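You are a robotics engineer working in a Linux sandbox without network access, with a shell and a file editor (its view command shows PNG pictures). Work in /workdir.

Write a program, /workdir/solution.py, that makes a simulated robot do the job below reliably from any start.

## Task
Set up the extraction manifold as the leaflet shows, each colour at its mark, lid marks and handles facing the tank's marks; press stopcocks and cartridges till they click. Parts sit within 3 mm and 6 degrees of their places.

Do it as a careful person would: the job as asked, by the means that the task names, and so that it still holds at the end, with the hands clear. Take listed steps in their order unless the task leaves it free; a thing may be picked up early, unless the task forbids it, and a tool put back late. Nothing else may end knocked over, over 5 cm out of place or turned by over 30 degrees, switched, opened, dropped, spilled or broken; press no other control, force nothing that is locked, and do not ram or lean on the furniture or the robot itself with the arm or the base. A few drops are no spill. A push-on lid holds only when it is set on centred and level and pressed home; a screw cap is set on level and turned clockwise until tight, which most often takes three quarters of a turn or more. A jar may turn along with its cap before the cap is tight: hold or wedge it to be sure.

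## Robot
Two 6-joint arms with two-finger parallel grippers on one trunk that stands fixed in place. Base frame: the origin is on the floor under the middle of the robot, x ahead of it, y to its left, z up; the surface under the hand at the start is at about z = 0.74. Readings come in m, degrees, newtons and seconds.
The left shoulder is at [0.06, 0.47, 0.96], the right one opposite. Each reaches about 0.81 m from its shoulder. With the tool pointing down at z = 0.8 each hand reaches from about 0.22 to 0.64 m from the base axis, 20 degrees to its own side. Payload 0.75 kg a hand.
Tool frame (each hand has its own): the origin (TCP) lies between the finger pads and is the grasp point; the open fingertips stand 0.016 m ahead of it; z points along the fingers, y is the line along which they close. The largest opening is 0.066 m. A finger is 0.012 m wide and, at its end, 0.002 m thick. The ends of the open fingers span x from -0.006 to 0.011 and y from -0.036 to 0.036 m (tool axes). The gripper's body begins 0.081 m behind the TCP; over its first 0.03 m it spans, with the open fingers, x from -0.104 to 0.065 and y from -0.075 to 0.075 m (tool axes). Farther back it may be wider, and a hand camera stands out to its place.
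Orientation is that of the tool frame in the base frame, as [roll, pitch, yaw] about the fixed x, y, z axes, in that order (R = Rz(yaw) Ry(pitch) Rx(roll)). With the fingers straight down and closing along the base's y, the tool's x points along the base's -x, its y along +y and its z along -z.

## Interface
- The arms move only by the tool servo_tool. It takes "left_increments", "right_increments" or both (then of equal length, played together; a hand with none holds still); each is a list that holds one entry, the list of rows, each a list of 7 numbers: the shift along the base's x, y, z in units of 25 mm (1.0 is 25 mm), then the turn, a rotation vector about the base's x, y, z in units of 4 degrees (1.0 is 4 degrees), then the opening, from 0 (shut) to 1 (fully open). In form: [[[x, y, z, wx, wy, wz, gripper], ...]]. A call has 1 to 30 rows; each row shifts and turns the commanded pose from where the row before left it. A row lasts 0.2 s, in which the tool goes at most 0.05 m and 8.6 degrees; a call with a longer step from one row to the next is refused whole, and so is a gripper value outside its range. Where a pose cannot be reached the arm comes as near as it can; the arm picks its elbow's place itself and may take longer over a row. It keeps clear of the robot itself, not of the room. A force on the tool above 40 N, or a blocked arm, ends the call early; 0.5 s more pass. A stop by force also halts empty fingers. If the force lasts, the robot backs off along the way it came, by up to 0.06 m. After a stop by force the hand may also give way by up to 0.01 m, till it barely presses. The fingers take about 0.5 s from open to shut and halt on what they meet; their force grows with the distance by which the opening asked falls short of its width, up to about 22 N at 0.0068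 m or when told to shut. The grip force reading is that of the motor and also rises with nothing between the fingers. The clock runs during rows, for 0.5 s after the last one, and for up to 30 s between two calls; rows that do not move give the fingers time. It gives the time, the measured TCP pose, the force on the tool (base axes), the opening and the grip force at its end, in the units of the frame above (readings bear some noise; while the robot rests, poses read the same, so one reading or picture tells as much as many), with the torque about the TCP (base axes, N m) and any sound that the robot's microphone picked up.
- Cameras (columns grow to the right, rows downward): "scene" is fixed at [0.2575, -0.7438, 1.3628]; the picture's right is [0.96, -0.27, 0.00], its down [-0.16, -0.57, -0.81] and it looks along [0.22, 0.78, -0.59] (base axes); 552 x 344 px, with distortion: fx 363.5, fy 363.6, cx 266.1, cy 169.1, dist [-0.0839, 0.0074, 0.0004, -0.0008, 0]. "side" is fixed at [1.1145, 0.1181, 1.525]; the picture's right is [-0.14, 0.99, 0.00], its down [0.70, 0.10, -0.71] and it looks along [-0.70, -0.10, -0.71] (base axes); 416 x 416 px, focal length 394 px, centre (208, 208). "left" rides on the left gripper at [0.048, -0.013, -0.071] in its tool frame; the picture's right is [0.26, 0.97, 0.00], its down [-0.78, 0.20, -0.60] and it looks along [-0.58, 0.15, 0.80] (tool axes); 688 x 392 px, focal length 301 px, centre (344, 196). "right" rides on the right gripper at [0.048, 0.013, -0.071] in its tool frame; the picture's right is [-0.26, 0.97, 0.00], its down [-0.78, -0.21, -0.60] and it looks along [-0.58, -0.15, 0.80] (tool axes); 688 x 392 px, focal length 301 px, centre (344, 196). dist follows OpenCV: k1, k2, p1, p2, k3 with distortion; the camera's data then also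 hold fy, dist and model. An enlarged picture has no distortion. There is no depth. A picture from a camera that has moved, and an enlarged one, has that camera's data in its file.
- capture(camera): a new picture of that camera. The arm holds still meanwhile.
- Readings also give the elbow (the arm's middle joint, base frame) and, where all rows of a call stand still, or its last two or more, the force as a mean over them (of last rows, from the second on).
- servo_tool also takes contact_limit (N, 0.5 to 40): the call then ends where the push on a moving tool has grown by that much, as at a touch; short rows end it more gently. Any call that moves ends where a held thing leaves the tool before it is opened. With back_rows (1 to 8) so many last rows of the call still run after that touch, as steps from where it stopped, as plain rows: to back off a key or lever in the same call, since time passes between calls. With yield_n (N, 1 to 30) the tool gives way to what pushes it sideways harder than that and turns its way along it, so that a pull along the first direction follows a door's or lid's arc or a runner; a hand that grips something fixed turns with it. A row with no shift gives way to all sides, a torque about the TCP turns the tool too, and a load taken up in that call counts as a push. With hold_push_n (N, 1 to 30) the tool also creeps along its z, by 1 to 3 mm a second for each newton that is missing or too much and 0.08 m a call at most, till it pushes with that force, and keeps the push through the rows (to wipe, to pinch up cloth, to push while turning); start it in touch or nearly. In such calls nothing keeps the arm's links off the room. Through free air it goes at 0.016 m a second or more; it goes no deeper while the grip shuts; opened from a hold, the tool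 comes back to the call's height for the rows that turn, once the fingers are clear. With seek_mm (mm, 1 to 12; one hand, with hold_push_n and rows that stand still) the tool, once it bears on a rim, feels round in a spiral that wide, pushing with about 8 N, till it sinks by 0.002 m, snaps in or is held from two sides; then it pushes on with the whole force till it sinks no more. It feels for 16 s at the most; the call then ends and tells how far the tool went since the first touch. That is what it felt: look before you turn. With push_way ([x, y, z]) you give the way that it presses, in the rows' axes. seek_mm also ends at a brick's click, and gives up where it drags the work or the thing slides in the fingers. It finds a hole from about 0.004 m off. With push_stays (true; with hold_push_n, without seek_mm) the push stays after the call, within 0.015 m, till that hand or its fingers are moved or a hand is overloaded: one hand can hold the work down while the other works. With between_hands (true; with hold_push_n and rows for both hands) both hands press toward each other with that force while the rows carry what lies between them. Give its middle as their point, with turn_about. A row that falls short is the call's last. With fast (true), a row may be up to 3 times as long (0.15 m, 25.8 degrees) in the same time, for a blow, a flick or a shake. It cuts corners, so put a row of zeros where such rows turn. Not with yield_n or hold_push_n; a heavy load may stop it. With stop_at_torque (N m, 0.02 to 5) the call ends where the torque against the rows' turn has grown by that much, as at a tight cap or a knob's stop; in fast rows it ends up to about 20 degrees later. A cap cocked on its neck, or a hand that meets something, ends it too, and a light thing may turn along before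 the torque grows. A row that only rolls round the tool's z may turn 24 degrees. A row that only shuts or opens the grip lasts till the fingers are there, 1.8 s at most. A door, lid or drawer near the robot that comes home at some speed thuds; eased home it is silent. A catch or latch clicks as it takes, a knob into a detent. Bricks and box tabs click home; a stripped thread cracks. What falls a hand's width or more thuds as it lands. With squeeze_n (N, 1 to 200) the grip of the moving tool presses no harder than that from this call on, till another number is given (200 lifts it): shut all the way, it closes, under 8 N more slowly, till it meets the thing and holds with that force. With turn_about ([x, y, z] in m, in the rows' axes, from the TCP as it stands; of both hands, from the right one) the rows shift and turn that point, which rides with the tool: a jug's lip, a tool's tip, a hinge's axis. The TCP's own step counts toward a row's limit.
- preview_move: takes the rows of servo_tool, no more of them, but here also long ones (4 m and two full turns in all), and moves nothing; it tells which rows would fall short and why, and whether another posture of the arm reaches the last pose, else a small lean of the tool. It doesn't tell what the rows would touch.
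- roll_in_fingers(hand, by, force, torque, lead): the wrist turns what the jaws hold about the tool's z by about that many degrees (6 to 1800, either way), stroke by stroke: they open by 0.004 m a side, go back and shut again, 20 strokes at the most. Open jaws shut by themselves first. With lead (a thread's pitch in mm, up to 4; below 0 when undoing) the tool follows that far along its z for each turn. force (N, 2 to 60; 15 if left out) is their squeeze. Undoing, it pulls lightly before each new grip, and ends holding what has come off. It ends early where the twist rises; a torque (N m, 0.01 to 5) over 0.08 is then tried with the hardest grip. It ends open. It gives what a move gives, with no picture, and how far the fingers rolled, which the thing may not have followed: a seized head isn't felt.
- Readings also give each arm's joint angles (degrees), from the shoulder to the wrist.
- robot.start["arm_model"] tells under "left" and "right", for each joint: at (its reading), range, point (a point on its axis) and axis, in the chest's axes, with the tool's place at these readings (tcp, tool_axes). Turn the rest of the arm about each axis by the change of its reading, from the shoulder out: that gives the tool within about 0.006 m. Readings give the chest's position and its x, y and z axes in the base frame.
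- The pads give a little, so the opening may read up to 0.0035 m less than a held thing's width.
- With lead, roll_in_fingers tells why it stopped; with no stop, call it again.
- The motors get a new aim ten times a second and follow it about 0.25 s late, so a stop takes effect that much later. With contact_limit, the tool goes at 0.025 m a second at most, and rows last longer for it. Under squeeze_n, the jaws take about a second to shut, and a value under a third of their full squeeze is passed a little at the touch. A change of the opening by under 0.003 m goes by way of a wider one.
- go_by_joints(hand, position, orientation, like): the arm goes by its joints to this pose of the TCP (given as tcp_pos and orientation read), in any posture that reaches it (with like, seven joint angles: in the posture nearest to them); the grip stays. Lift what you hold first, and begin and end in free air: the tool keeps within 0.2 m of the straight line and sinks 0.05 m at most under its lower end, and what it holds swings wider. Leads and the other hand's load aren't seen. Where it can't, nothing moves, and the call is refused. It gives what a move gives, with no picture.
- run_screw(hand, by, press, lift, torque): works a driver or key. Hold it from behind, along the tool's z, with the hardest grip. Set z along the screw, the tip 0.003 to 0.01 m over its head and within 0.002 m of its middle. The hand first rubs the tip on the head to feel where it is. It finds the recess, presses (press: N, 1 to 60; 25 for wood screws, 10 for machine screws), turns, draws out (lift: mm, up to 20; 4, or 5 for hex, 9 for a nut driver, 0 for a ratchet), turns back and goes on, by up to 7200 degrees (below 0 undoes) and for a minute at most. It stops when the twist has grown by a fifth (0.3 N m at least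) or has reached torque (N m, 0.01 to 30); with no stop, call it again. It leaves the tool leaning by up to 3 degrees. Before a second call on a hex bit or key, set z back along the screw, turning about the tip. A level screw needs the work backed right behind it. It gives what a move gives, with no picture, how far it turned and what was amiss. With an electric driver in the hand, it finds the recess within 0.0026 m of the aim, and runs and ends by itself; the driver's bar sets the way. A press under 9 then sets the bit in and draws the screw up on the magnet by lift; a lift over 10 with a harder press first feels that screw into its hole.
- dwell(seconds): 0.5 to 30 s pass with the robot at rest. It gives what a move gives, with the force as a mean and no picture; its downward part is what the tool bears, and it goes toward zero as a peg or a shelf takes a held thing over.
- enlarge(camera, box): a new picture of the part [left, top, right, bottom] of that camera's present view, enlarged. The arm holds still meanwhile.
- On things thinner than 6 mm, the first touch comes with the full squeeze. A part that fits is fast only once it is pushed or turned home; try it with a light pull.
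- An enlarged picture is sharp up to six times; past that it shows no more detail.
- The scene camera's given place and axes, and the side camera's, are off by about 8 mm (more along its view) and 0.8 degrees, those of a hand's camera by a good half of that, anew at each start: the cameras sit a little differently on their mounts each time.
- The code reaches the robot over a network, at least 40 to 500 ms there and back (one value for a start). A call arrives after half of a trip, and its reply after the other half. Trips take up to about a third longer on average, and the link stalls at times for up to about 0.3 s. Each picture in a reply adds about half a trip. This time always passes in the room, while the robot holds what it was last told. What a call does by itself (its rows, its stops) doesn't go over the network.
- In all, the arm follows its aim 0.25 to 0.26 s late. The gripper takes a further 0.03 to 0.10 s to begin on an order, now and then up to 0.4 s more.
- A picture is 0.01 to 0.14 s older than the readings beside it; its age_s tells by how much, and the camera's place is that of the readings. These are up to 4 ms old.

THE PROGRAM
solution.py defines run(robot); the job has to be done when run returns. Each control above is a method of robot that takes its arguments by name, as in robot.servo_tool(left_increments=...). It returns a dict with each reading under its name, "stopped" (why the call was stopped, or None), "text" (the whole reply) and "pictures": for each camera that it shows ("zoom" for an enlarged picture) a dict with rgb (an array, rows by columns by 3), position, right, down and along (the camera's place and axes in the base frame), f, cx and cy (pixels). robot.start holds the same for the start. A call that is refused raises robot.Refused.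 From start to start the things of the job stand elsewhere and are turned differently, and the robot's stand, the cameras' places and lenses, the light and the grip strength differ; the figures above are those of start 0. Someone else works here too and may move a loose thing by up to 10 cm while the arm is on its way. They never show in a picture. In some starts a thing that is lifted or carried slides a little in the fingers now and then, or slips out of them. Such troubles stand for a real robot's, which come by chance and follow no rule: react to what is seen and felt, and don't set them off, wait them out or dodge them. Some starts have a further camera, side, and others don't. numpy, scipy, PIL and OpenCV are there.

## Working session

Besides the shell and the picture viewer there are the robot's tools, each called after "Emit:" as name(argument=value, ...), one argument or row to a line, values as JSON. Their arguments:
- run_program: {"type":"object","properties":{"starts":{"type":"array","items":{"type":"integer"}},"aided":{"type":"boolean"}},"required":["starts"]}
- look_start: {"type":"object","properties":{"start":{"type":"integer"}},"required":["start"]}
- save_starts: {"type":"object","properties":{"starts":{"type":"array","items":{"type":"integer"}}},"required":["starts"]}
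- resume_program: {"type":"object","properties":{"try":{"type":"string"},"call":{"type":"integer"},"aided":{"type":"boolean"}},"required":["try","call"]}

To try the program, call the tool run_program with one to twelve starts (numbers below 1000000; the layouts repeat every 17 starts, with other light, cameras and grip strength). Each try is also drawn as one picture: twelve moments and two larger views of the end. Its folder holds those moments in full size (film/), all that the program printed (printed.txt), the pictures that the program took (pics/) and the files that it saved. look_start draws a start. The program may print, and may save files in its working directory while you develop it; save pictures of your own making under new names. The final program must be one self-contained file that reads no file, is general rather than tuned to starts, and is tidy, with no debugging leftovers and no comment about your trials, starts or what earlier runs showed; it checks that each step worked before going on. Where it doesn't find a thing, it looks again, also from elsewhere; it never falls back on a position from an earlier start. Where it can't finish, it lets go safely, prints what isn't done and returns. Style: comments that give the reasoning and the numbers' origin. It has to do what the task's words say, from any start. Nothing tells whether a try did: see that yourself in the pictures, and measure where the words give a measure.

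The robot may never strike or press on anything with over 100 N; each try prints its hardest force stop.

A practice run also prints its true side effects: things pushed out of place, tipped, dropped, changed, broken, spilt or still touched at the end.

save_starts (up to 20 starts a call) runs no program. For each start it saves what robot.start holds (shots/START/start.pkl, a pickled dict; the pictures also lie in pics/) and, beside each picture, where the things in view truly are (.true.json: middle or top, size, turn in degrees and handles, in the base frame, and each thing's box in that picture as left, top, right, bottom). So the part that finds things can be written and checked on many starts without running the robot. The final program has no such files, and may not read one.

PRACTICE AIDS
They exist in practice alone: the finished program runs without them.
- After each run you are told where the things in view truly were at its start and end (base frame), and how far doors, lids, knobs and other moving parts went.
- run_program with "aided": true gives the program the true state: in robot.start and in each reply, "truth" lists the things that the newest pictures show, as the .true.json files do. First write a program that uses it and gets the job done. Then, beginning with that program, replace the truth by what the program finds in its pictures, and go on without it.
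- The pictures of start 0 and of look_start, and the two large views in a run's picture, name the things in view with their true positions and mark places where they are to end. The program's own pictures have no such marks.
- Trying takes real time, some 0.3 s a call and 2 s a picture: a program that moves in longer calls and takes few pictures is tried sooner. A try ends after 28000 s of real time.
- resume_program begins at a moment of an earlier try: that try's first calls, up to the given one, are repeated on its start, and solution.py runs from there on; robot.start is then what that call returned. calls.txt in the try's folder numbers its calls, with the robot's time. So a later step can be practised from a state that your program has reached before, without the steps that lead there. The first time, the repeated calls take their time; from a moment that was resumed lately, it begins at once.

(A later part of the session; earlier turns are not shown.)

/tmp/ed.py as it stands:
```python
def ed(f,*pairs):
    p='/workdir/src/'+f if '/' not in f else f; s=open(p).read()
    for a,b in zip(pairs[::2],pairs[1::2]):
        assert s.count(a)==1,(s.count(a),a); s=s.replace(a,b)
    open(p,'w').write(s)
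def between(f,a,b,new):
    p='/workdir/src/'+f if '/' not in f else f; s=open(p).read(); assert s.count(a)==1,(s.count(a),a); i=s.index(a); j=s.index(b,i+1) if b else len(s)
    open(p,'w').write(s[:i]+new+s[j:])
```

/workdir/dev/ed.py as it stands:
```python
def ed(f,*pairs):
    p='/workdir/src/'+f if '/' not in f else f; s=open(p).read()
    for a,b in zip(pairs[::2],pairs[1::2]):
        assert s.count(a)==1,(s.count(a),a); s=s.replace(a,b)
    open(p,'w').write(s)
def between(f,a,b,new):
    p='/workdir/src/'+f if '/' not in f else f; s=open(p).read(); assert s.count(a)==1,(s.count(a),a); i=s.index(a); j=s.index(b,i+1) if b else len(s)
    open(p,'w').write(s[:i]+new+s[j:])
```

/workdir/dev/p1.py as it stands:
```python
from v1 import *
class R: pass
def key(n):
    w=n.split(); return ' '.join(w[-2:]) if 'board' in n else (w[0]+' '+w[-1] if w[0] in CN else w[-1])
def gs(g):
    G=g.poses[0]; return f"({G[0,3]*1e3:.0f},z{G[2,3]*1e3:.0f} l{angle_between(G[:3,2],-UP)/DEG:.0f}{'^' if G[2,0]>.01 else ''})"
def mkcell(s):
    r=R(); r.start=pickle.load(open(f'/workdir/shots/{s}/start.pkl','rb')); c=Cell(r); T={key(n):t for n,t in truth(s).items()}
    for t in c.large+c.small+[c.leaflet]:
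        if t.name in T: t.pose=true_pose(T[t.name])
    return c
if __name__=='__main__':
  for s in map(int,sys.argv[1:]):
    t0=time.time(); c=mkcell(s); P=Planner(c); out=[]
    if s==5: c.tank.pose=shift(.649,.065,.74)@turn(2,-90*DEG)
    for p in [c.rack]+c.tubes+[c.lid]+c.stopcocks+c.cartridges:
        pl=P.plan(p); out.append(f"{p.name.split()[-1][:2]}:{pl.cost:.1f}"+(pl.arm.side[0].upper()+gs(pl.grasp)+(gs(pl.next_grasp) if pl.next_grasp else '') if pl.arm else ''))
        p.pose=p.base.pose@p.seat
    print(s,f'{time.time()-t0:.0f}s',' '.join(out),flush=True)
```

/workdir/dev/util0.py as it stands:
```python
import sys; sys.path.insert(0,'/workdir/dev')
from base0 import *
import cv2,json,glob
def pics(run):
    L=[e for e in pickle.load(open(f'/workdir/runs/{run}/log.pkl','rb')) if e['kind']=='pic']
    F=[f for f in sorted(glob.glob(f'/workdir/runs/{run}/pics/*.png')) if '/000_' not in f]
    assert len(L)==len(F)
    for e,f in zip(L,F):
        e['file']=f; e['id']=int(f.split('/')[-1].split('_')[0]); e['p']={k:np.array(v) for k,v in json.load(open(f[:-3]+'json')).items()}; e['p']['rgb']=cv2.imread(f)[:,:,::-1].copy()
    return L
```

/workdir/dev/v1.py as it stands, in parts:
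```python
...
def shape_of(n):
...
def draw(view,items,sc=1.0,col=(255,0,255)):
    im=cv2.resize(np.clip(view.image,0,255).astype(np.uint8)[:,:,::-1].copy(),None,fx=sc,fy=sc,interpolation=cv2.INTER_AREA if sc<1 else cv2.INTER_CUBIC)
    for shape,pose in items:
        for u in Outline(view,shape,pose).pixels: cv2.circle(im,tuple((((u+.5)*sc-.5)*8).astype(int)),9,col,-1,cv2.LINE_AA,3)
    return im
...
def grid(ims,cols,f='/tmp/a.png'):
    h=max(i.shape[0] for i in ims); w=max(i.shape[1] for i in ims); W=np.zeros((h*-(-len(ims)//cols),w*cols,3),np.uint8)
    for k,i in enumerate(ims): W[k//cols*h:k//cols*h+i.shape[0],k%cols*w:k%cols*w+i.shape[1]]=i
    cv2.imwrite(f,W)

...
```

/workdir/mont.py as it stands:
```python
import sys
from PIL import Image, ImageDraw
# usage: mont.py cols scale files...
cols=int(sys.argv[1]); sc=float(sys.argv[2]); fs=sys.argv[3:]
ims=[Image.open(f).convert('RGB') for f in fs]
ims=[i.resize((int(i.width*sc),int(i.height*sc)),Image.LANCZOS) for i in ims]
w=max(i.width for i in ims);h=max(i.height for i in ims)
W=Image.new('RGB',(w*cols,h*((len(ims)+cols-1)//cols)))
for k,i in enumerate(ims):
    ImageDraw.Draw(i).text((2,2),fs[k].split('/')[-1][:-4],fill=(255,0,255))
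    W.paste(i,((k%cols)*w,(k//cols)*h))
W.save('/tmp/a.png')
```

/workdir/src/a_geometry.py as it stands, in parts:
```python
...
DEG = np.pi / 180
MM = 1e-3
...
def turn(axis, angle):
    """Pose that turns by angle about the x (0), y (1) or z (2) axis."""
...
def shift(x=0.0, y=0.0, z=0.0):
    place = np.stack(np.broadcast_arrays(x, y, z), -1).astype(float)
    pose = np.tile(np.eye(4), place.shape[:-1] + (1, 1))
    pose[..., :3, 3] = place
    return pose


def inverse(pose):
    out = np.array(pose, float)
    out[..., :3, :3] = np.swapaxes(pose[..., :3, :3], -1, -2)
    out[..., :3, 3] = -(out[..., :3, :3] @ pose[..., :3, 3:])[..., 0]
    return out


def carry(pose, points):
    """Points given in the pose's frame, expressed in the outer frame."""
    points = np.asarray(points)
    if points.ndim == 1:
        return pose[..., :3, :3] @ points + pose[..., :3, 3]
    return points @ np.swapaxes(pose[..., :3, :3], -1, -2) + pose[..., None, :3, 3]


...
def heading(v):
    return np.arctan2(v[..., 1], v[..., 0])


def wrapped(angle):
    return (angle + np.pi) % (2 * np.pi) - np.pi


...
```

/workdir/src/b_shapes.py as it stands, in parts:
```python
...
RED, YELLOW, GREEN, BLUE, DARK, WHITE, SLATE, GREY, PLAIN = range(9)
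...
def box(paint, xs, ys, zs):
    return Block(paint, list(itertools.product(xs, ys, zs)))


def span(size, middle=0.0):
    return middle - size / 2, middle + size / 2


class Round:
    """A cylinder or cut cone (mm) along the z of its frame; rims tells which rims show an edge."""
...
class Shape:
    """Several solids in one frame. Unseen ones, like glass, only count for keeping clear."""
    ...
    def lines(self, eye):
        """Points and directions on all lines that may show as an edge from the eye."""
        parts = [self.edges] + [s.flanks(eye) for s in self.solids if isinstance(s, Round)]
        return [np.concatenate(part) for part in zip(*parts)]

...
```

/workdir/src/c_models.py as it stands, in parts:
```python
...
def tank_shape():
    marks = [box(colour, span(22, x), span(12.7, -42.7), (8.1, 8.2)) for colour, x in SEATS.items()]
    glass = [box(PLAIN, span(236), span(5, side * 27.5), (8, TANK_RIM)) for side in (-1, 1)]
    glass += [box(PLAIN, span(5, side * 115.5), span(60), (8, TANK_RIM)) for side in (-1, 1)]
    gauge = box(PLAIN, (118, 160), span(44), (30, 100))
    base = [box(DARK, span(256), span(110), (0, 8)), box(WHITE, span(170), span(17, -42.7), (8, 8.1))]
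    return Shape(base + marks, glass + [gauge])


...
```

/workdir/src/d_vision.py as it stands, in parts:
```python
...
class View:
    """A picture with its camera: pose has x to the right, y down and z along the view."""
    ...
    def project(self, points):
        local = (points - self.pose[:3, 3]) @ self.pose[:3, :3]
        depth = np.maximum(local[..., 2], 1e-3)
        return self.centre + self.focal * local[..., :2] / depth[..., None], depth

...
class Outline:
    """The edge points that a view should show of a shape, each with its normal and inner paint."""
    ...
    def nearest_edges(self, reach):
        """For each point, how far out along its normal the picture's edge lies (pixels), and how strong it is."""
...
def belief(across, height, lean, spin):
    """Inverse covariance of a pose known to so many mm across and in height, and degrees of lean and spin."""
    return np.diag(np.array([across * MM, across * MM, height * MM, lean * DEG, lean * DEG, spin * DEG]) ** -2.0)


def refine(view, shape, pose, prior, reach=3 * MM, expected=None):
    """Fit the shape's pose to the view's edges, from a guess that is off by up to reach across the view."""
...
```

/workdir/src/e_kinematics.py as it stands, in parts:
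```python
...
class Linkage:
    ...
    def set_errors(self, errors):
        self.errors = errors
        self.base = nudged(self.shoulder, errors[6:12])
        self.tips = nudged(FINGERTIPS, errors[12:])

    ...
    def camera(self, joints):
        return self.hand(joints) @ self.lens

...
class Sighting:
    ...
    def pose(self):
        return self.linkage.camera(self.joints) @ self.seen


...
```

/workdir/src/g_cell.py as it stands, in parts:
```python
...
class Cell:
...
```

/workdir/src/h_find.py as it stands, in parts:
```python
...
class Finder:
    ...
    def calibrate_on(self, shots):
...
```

```bash
cd /workdir; grep -v FOUND runs/013_start1/log.txt | cut -c1-150; rm -f /tmp/a.png; python3 mont.py 5 .4 runs/013_start1/v*.jpg
```

```text
18s c7 grip left 30.0 30.0 [-0.3 -0.5 0.5]
61s c27 grip right 30.0 30.0 [-0.1 0. 0. ]
99s c44 calibrated 90.5 [array([-1.1, -0. , 0.1, 2.7, -0.8, -2. ]), array([-0.5, -0. , -0.2, -0.4, 2.8, -0.1])]
99s c46 v1 rests red stopcock m0.32 n56 err [225.6 269.9 4.1] tilt 126.6/124 yaw -139.1/-105.0
99s c46 v2 rests yellow stopcock m0.30 n60 err [-97. -10.2 5. ] tilt 119.5/124 yaw 97.0/145.0
99s c47 v3 rests red tube m0.60 n12 err [197. -581.4 -40. ] tilt 88.6/0 yaw -17.2/-90.0
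99s c47 v4 rests red stopcock m0.58 n50 err [235.1 23.4 2.7] tilt 19.7/124 yaw 157.1/-105.0
99s c47 v5 rests red cartridge m0.78 n34 err [-3.8 -4.4 -1.3] tilt 88.8/88 yaw -17.5/164.0
99s c47 v6 rests yellow tube m0.79 n30 err [154.9 -830.8 -33.3] tilt 88.3/0 yaw -160.4/-90.0
99s c47 v7 rests yellow stopcock m0.37 n52 err [-128.1 -325.3 5.8] tilt 170.1/124 yaw -99.4/145.0
99s c47 v8 rests yellow cartridge m0.79 n101 err [-5.7 -4.2 -1.3] tilt 89.8/90 yaw 18.6/-162.0
99s c50 v9 rests red stopcock m0.37 n48 err [228.8 274.7 2.7] tilt 131.6/124 yaw -76.1/-105.0
99s c51 v10 rests red stopcock m0.39 n55 err [227.8 258.7 -0.2] tilt 84.5/124 yaw -94.9/-105.0
99s c51 v11 rests yellow stopcock m0.35 n35 err [-101.5 -5.3 -0.2] tilt 39.2/124 yaw -17.2/145.0
99s c52 v12 rests green stopcock m0.79 n44 err [-5.5 -4.9 3.2] tilt 40.1/41 yaw 85.7/96.0
99s c55 v13 rests yellow stopcock m0.30 n65 err [179.2 -397.5 8.7] tilt 14.5/124 yaw 96.9/145.0
99s c55 v14 rests blue stopcock m0.32 n64 err [552.5 -99.2 4.4] tilt 114.5/124 yaw 29.8/-126.0
99s c55 v15 rests blue cartridge m0.40 n72 err [495.6 -419.9 -8. ] tilt 95.8/88 yaw 1.2/-162.0
99s c57 v16 rests yellow stopcock m0.71 n85 err [-6.7 2.5 4.9] tilt 121.4/124 yaw 151.0/145.0
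99s c61 v17 rests yellow tube m0.34 n10 err [107. 129.5 -34.4] tilt 86.2/0 yaw -89.1/-90.0
156s c69 v18 rests green tube m0.75 n24 err [-8.4 -269.8 -37.5] tilt 90.8/0 yaw -34.0/-90.0
156s c69 v19 rests green cartridge m0.84 n43 err [-3.1 -1. -2. ] tilt 88.5/88 yaw 145.8/146.0
156s c69 v20 rests blue tube m0.71 n20 err [-26.5 -268.4 -40.8] tilt 91.9/0 yaw 17.2/-90.0
156s c69 v21 rests blue stopcock m0.37 n60 err [70.5 342.6 14.2] tilt 58.9/124 yaw -159.4/-126.0
156s c69 v22 rests blue cartridge m0.91 n82 err [-1.6 -1.1 -2. ] tilt 88.0/88 yaw -162.7/-162.0
156s c72 v23 rests blue tube m0.31 n22 err [-38.5 -614.8 -26.7] tilt 74.5/0 yaw 84.1/-90.0
156s c72 v24 rests blue tube m0.31 n14 err [-21.1 -643.3 -34.8] tilt 86.6/0 yaw 157.8/-90.0
156s c72 v25 rests blue stopcock m0.38 n12 err [83.9 48.7 3.4] tilt 131.1/124 yaw 179.7/-126.0
156s c72 v26 rests blue tube m0.30 n11 err [1.9 -661.2 -37.9] tilt 92.1/0 yaw -156.0/-90.0
156s c76 v27 rests blue stopcock m0.57 n13 err [80.6 3.9 5.4] tilt 116.5/124 yaw -1.3/-126.0
170s c81 v28 rests red tube m0.73 n22 err [-1. -6. 3.] tilt 0.6/0 yaw 0.0/-90.0
170s c81 v29 rests green tube m0.47 n28 err [-1.1 -4.3 1.5] tilt 0.7/0 yaw -0.0/-90.0
170s c84 v30 rests yellow tube m0.35 n32 err [151.4 -540.7 -38.1] tilt 90.7/0 yaw 176.0/-90.0
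170s c84 v31 rests yellow tube m0.31 n28 err [167. -535.3 -31.1] tilt 80.3/0 yaw -161.4/-90.0
170s c86 v32 rests yellow tube m0.36 n32 err [151. -540.5 -38.3] tilt 90.2/0 yaw 175.2/-90.0
170s c86 v33 rests yellow tube m0.31 n28 err [167.2 -536. -32. ] tilt 81.7/0 yaw -163.1/-90.0
170s c89 v34 rests blue tube m0.33 n7 err [-36.9 -628.4 -37.1] tilt 90.3/0 yaw 61.4/-90.0
170s c89 v35 rests blue tube m0.39 n9 err [-7.5 -605.5 -37.7] tilt 91.9/0 yaw -3.7/-90.0
170s c89 v36 rests blue tube m0.44 n10 err [-12.2 -656.5 -35.2] tilt 84.9/0 yaw 177.3/-90.0
193s c106 v37 rests red stopcock m0.81 n58 err [-5.6 -2.3 -0.8] tilt 124.3/124 yaw -105.7/-105.0
204s c118 v38 rests yellow tube m0.31 n36 err [124.6 -515.3 -26.6] tilt 75.1/0 yaw 106.3/-90.0
204s c121 v39 rests yellow tube m0.30 n20 err [129.7 -517.3 -36.8] tilt 90.1/0 yaw 102.0/-90.0
204s c125 v40 rests yellow tube m0.38 n36 err [143.9 -482.5 -27.2] tilt 73.6/0 yaw 11.9/-90.0
218s c130 v41 rests yellow tube m0.71 n26 err [1.3 -1.4 -1.1] tilt 0.4/0 yaw 0.0/-90.0
218s c130 END tank err [-2.4 -3.6 0.8] tilt 0.1/0 yaw -77.7/-77.0
218s c130 END lid err [0.6 -3.7 -0.4] tilt 0.3/0 yaw -90.5/-90.0
218s c130 END rack err [0.6 -3. -0.4] tilt 0.2/0 yaw 89.5/-90.0
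218s c130 END tube board err [0.6 -3.1 -0.4] tilt 0.1/0 yaw -90.5/-90.0
218s c130 END cartridge board err [-4.6 -2.8 -0.3] tilt 0.1/0 yaw -95.4/-95.0
218s c130 END leaflet err [-1.2 8. -0.2] tilt 0.0/0 yaw -88.1/-88.0
218s c130 END red tube err [-0. -3.4 -0.2] tilt 0.6/0 yaw 0.0/-90.0
218s c130 END yellow tube err [1.5 -2.8 -0.2] tilt 0.4/0 yaw 0.0/-90.0
218s c130 END green tube err [-0.6 -3. -0.2] tilt 0.7/0 yaw -0.0/-90.0
218s c130 END blue tube err [-13.7 -653.2 -29.5] tilt 84.9/0 yaw 177.3/-90.0
218s c130 END red stopcock err [-5.1 -1.9 0.1] tilt 124.3/124 yaw -105.7/-105.0
218s c130 END yellow stopcock err [-3. -3.1 0.2] tilt 121.4/124 yaw 151.0/145.0
218s c130 END green stopcock err [-4.3 -4. 0.7] tilt 40.1/41 yaw 85.7/96.0
218s c130 END blue stopcock err [79.8 3.7 8. ] tilt 116.5/124 yaw -1.3/-126.0
218s c130 END red cartridge err [-4.8 -4.6 0.3] tilt 88.8/88 yaw -17.5/164.0
218s c130 END yellow cartridge err [-2.9 -4.5 -6.1] tilt 89.8/90 yaw 18.6/-162.0
218s c130 END green cartridge err [-3.6 -2.2 0.1] tilt 88.5/88 yaw 145.8/146.0
218s c130 END blue cartridge err [-2.2 -2.4 -0.1] tilt 88.0/88 yaw -162.7/-162.0
```

View /tmp/a.png

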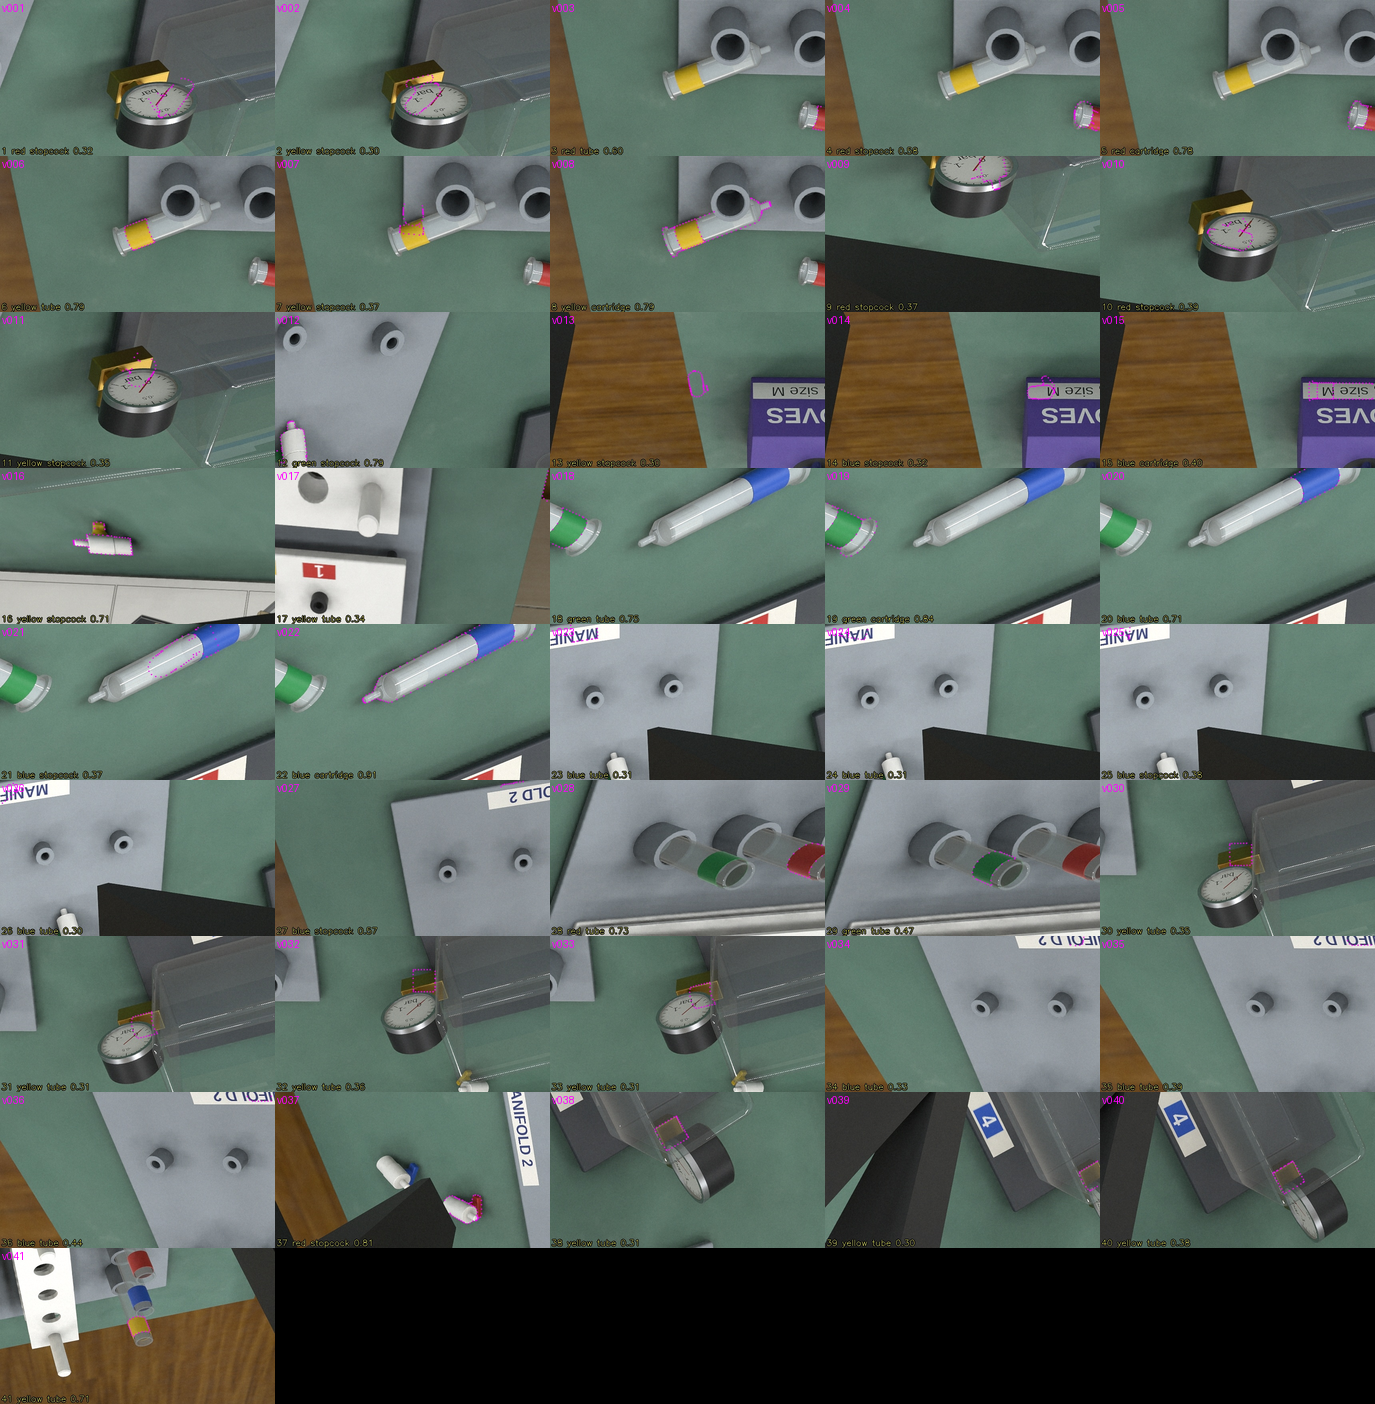

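```bash
cd /workdir/dev && cat >> v1.py <<'E'

def loadv(f):
    d=pickle.load(open(f,'rb')); v=View(dict(rgb=cv2.imdecode(d['rgb'],1),f=d['f'],cx=d['c'][0],cy=d['c'][1]),d['pose'],d['gains']); return d,v
def wire(im,v,S,P,col=(255,0,255),sc=1):
    for s in S:
        L=Shape([s]).lines(carry(inverse(P),v.pose[:3,3]))[0]
        for u in v.project(carry(P,L))[0]: cv2.circle(im,tuple(np.clip(u*sc*8,-1e5,1e5).astype(int).tolist()),9,col,-1,cv2.LINE_AA,3)
    return im
E
cat > t.py <<'E'
from v1 import *
S=eval(sys.argv[1]); ims=[]
for n in (1,11,30,32,38,40):
    d,v=loadv(f'/workdir/runs/013_start1/v{n:03d}.pkl'); P=d['things']['tank']
    im=wire(draw(v,[(tank_shape(),P)],col=(0,255,255)),v,S,P); u=int(np.clip(v.project(carry(P,np.array([.135,0,.07])))[0][0]-200,0,288)); ims.append(im[:,u:u+400])
grid(ims,3)
E
rm -f /tmp/a.png; python3 t.py "[Round(DARK,(84,100),20,at=(140,0)),box(DARK,(118,134),span(26),(42,62))]"
```

```text
(no output)
```

View /tmp/a.png

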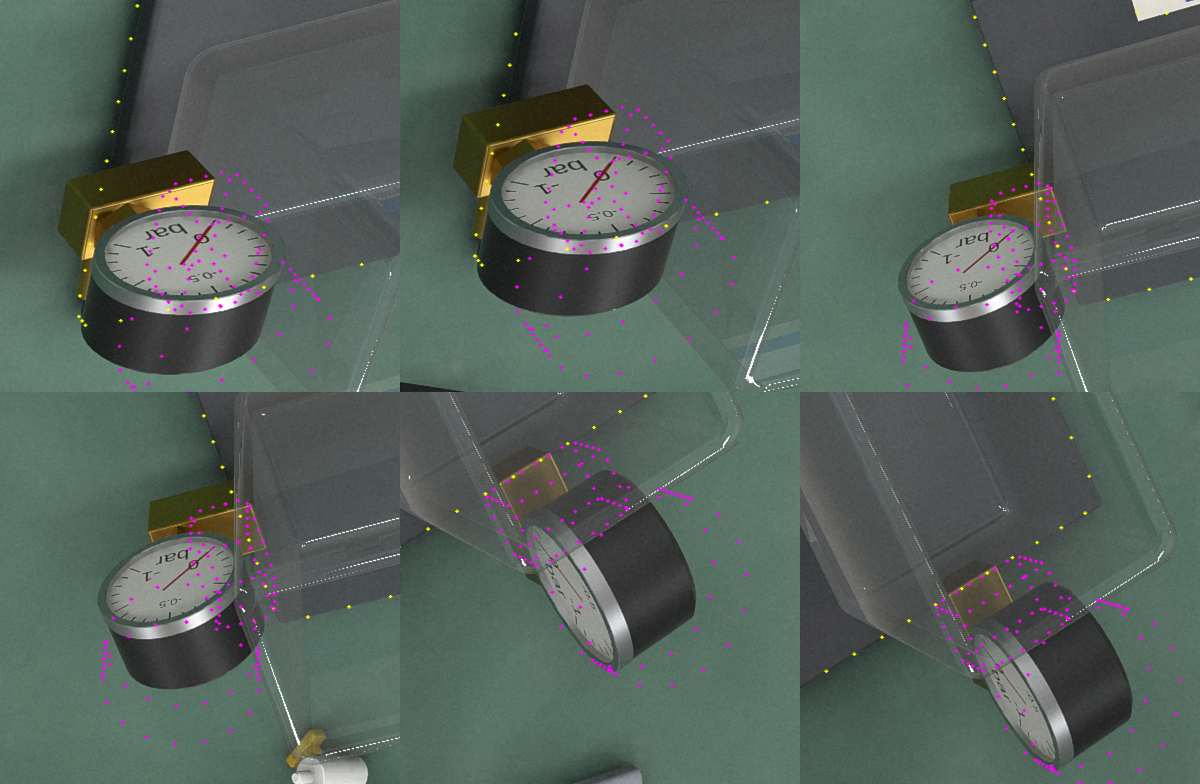

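```bash
cd /workdir/dev && cat > t.py <<'E'
from v1 import *
S=eval(sys.argv[1]); ims=[]
V=[loadv(f'/workdir/runs/013_start1/v{n:03d}.pkl') for n in (1,30,38)]
for d,v in V:
    P=d['things']['tank']; P=refine(v,tank_shape(),P,belief(3,.3,.1,.1)).pose
    im=wire(draw(v,[(tank_shape(),P)],col=(0,255,255)),v,S,P); u=int(np.clip(v.project(carry(P,np.array([.135,0,.07])))[0][0]-200,0,288)); ims.append(im[:,u:u+400])
from p1 import mkcell
c=mkcell(10); K=pickle.load(open('cal10.pkl','rb')); n=0
for h,q,f,b,g in K['ALL']:
    k=getattr(c,h).linkage; k.lens=K['K'][h][0]; k.set_errors(K['K'][h][1]); p=json.load(open(f[:-3]+'json')); p['rgb']=cv2.imread(f)[:,:,::-1]; v=View(p,k.camera(q)); P=c.tank.pose
    u=v.project(carry(P,np.array([.135,0,.06])))[0].astype(int)
    if 50<u[0]<638 and 49<u[1]<150 and n<3 and carry(inverse(P),v.pose[:3,3])[1]>-.03:
        P=refine(v,tank_shape(),P,belief(5,.3,.1,2),8*MM).pose
        n+=1; ims.append(wire(draw(v,[],4),v,S,P,sc=4)[u[1]*4-196:u[1]*4+196,u[0]*4-200:u[0]*4+200])
grid(ims,3)
E
rm -f /tmp/a.png; python3 t.py "[Round(DARK,span(20),20,frame=shift(.140,0,.075)@turn(0,90*DEG)),box(DARK,(118,148),span(16),(32,48)),Round(DARK,(-30,-8),4,frame=shift(.140,0,.04)@turn(0,90*DEG))]"
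```

```text
(no output)
```

View /tmp/a.png

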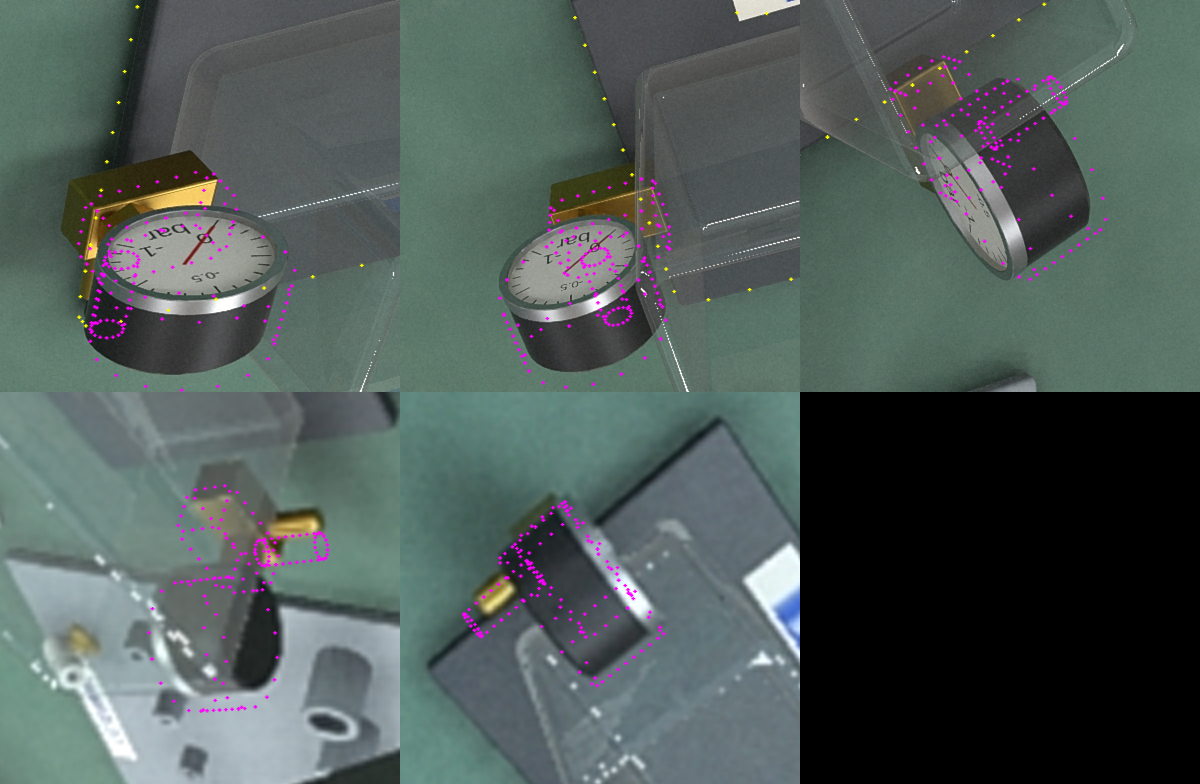

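```bash
cd /workdir/dev && python3 - <<'E'
from ed import *
ed('c_models.py','''    gauge = box(PLAIN, (118, 160), span(44), (30, 100))
''','''    gauge = [Round(PLAIN, span(21), 21, frame=shift(140 * MM, 0, 72 * MM) @ turn(0, 90 * DEG)),
             box(PLAIN, (118, 149), (-9, 27), (26, 52))]
''','Shape(base + marks, glass + [gauge])','Shape(base + marks + gauge, glass)')
E
cat >> v1.py <<'E'
def strengths(v,S,P,half=130,z=1):
    o=Outline(v,S,P); off,st=o.nearest_edges(4); im=draw(v,[],z)
    for u,n,a,s in zip(o.pixels,o.normals,off,st):
        cv2.circle(im,tuple((((u+.5)*z-.5)*8).astype(int).tolist()),10,(0,255,255) if s>.5 and abs(a)<1.8 else (0,0,255) if s<=.5 else (255,0,255),-1,cv2.LINE_AA,3)
    c=(v.project(carry(P,S.middle))[0]*z if not len(o.pixels) else o.pixels.mean(0)*z).astype(int); im=cv2.copyMakeBorder(im,half,half,half,half,0); c=np.clip(c,0,v.size*z-1)
    return im[c[1]:c[1]+2*half,c[0]:c[0]+2*half].copy()
E
cat > t.py <<'E'
from v1 import *
ims=[]
for n in (28,29,41,16,12,37):
    d,v=loadv(f'/workdir/runs/013_start1/v{n:03d}.pkl'); ims.append(strengths(v,shape_of(d['name']),d['fit'],170,2))
grid(ims,3)
E
rm -f /tmp/a.png; python3 t.py
cat > f1.py <<'E'
from p1 import *
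cv2.setNumThreads(1)
def load(run):
    s=int(run.split('start')[1]); r=R(); r.start=pickle.load(open(f'/workdir/shots/{s%17}/start.pkl','rb')); c=Cell(r); D=pickle.load(open(f'/workdir/runs/{run}/shots.pkl','rb'))
    for a in c.arms: a.linkage.lens,a.gains,a.joints=D['arms'][a.side]
    return c,[(getattr(c,h),q,p) for h,q,p in D['shots']],D['truth']
if __name__=='__main__':
  for run in sys.argv[1:]:
    c,shots,T=load(run); t0=time.process_time(); Finder(c).calibrate_on(shots)
    print(run,f'{time.process_time()-t0:.0f}s',*[f"{t.name[:4]} "+('LOST' if t.lost else str(np.r_[(t.middle-T[t.name]['centre'])/MM,wrapped(heading(t.pose[:3,0])-T[t.name]['yaw']*DEG)/DEG].round().astype(int).tolist()) if t.name in T else str(t.middle)) for t in c.large],flush=True)
E
OPENBLAS_NUM_THREADS=1 python3 -m cProfile -s tottime f1.py 013_start1 | head -24 | cut -c1-170
```

```text
013_start1 97s tank [-2, -4, 1, -1] lid [1, -4, 0, -1] rack [1, -3, 0, 179] tube [1, -3, 0, -1] cart [-5, -3, 0, 0] leaf [-1, 8, 0, 0]
         11599631 function calls (11580251 primitive calls) in 99.287 seconds

   Ordered by: internal time

   ncalls  tottime  percall  cumtime  percall filename:lineno(function)
     8640   30.579    0.004   30.579    0.004 {warpPerspective}
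    43200   10.749    0.000   10.749    0.000 {blur}
      144    6.925    0.048   68.555    0.476 h_find.py:31(plate_guesses)
    32316    6.294    0.000    9.032    0.000 b_shapes.py:113(cast)
    51840    5.648    0.000    5.648    0.000 {dilate}
    69120    3.995    0.000    4.804    0.000 numeric.py:1219(roll)
   753378    3.811    0.000    3.811    0.000 {method 'reduce' of 'numpy.ufunc' objects}
    13809    2.573    0.000    2.573    0.000 {split}
     6554    1.885    0.000    5.261    0.001 d_vision.py:120(contrast)
    59342    1.609    0.000    1.609    0.000 _methods.py:98(_clip)
    30070    1.291    0.000    1.880    0.000 b_shapes.py:75(flanks)
   118320    1.196    0.000    1.360    0.000 a_geometry.py:49(carry)
     6866    1.176    0.000   15.992    0.002 d_vision.py:96(__init__)
    20275    1.067    0.000    1.067    0.000 {remap}
    45608    1.013    0.000    1.462    0.000 _index_tricks_impl.py:344(__getitem__)
     2039    0.818    0.000    1.081    0.001 d_vision.py:70(colours)
     6386    0.767    0.000    3.883    0.001 d_vision.py:148(nearest_edges)
     1152    0.749    0.001   23.955    0.021 d_vision.py:191(refine)
```

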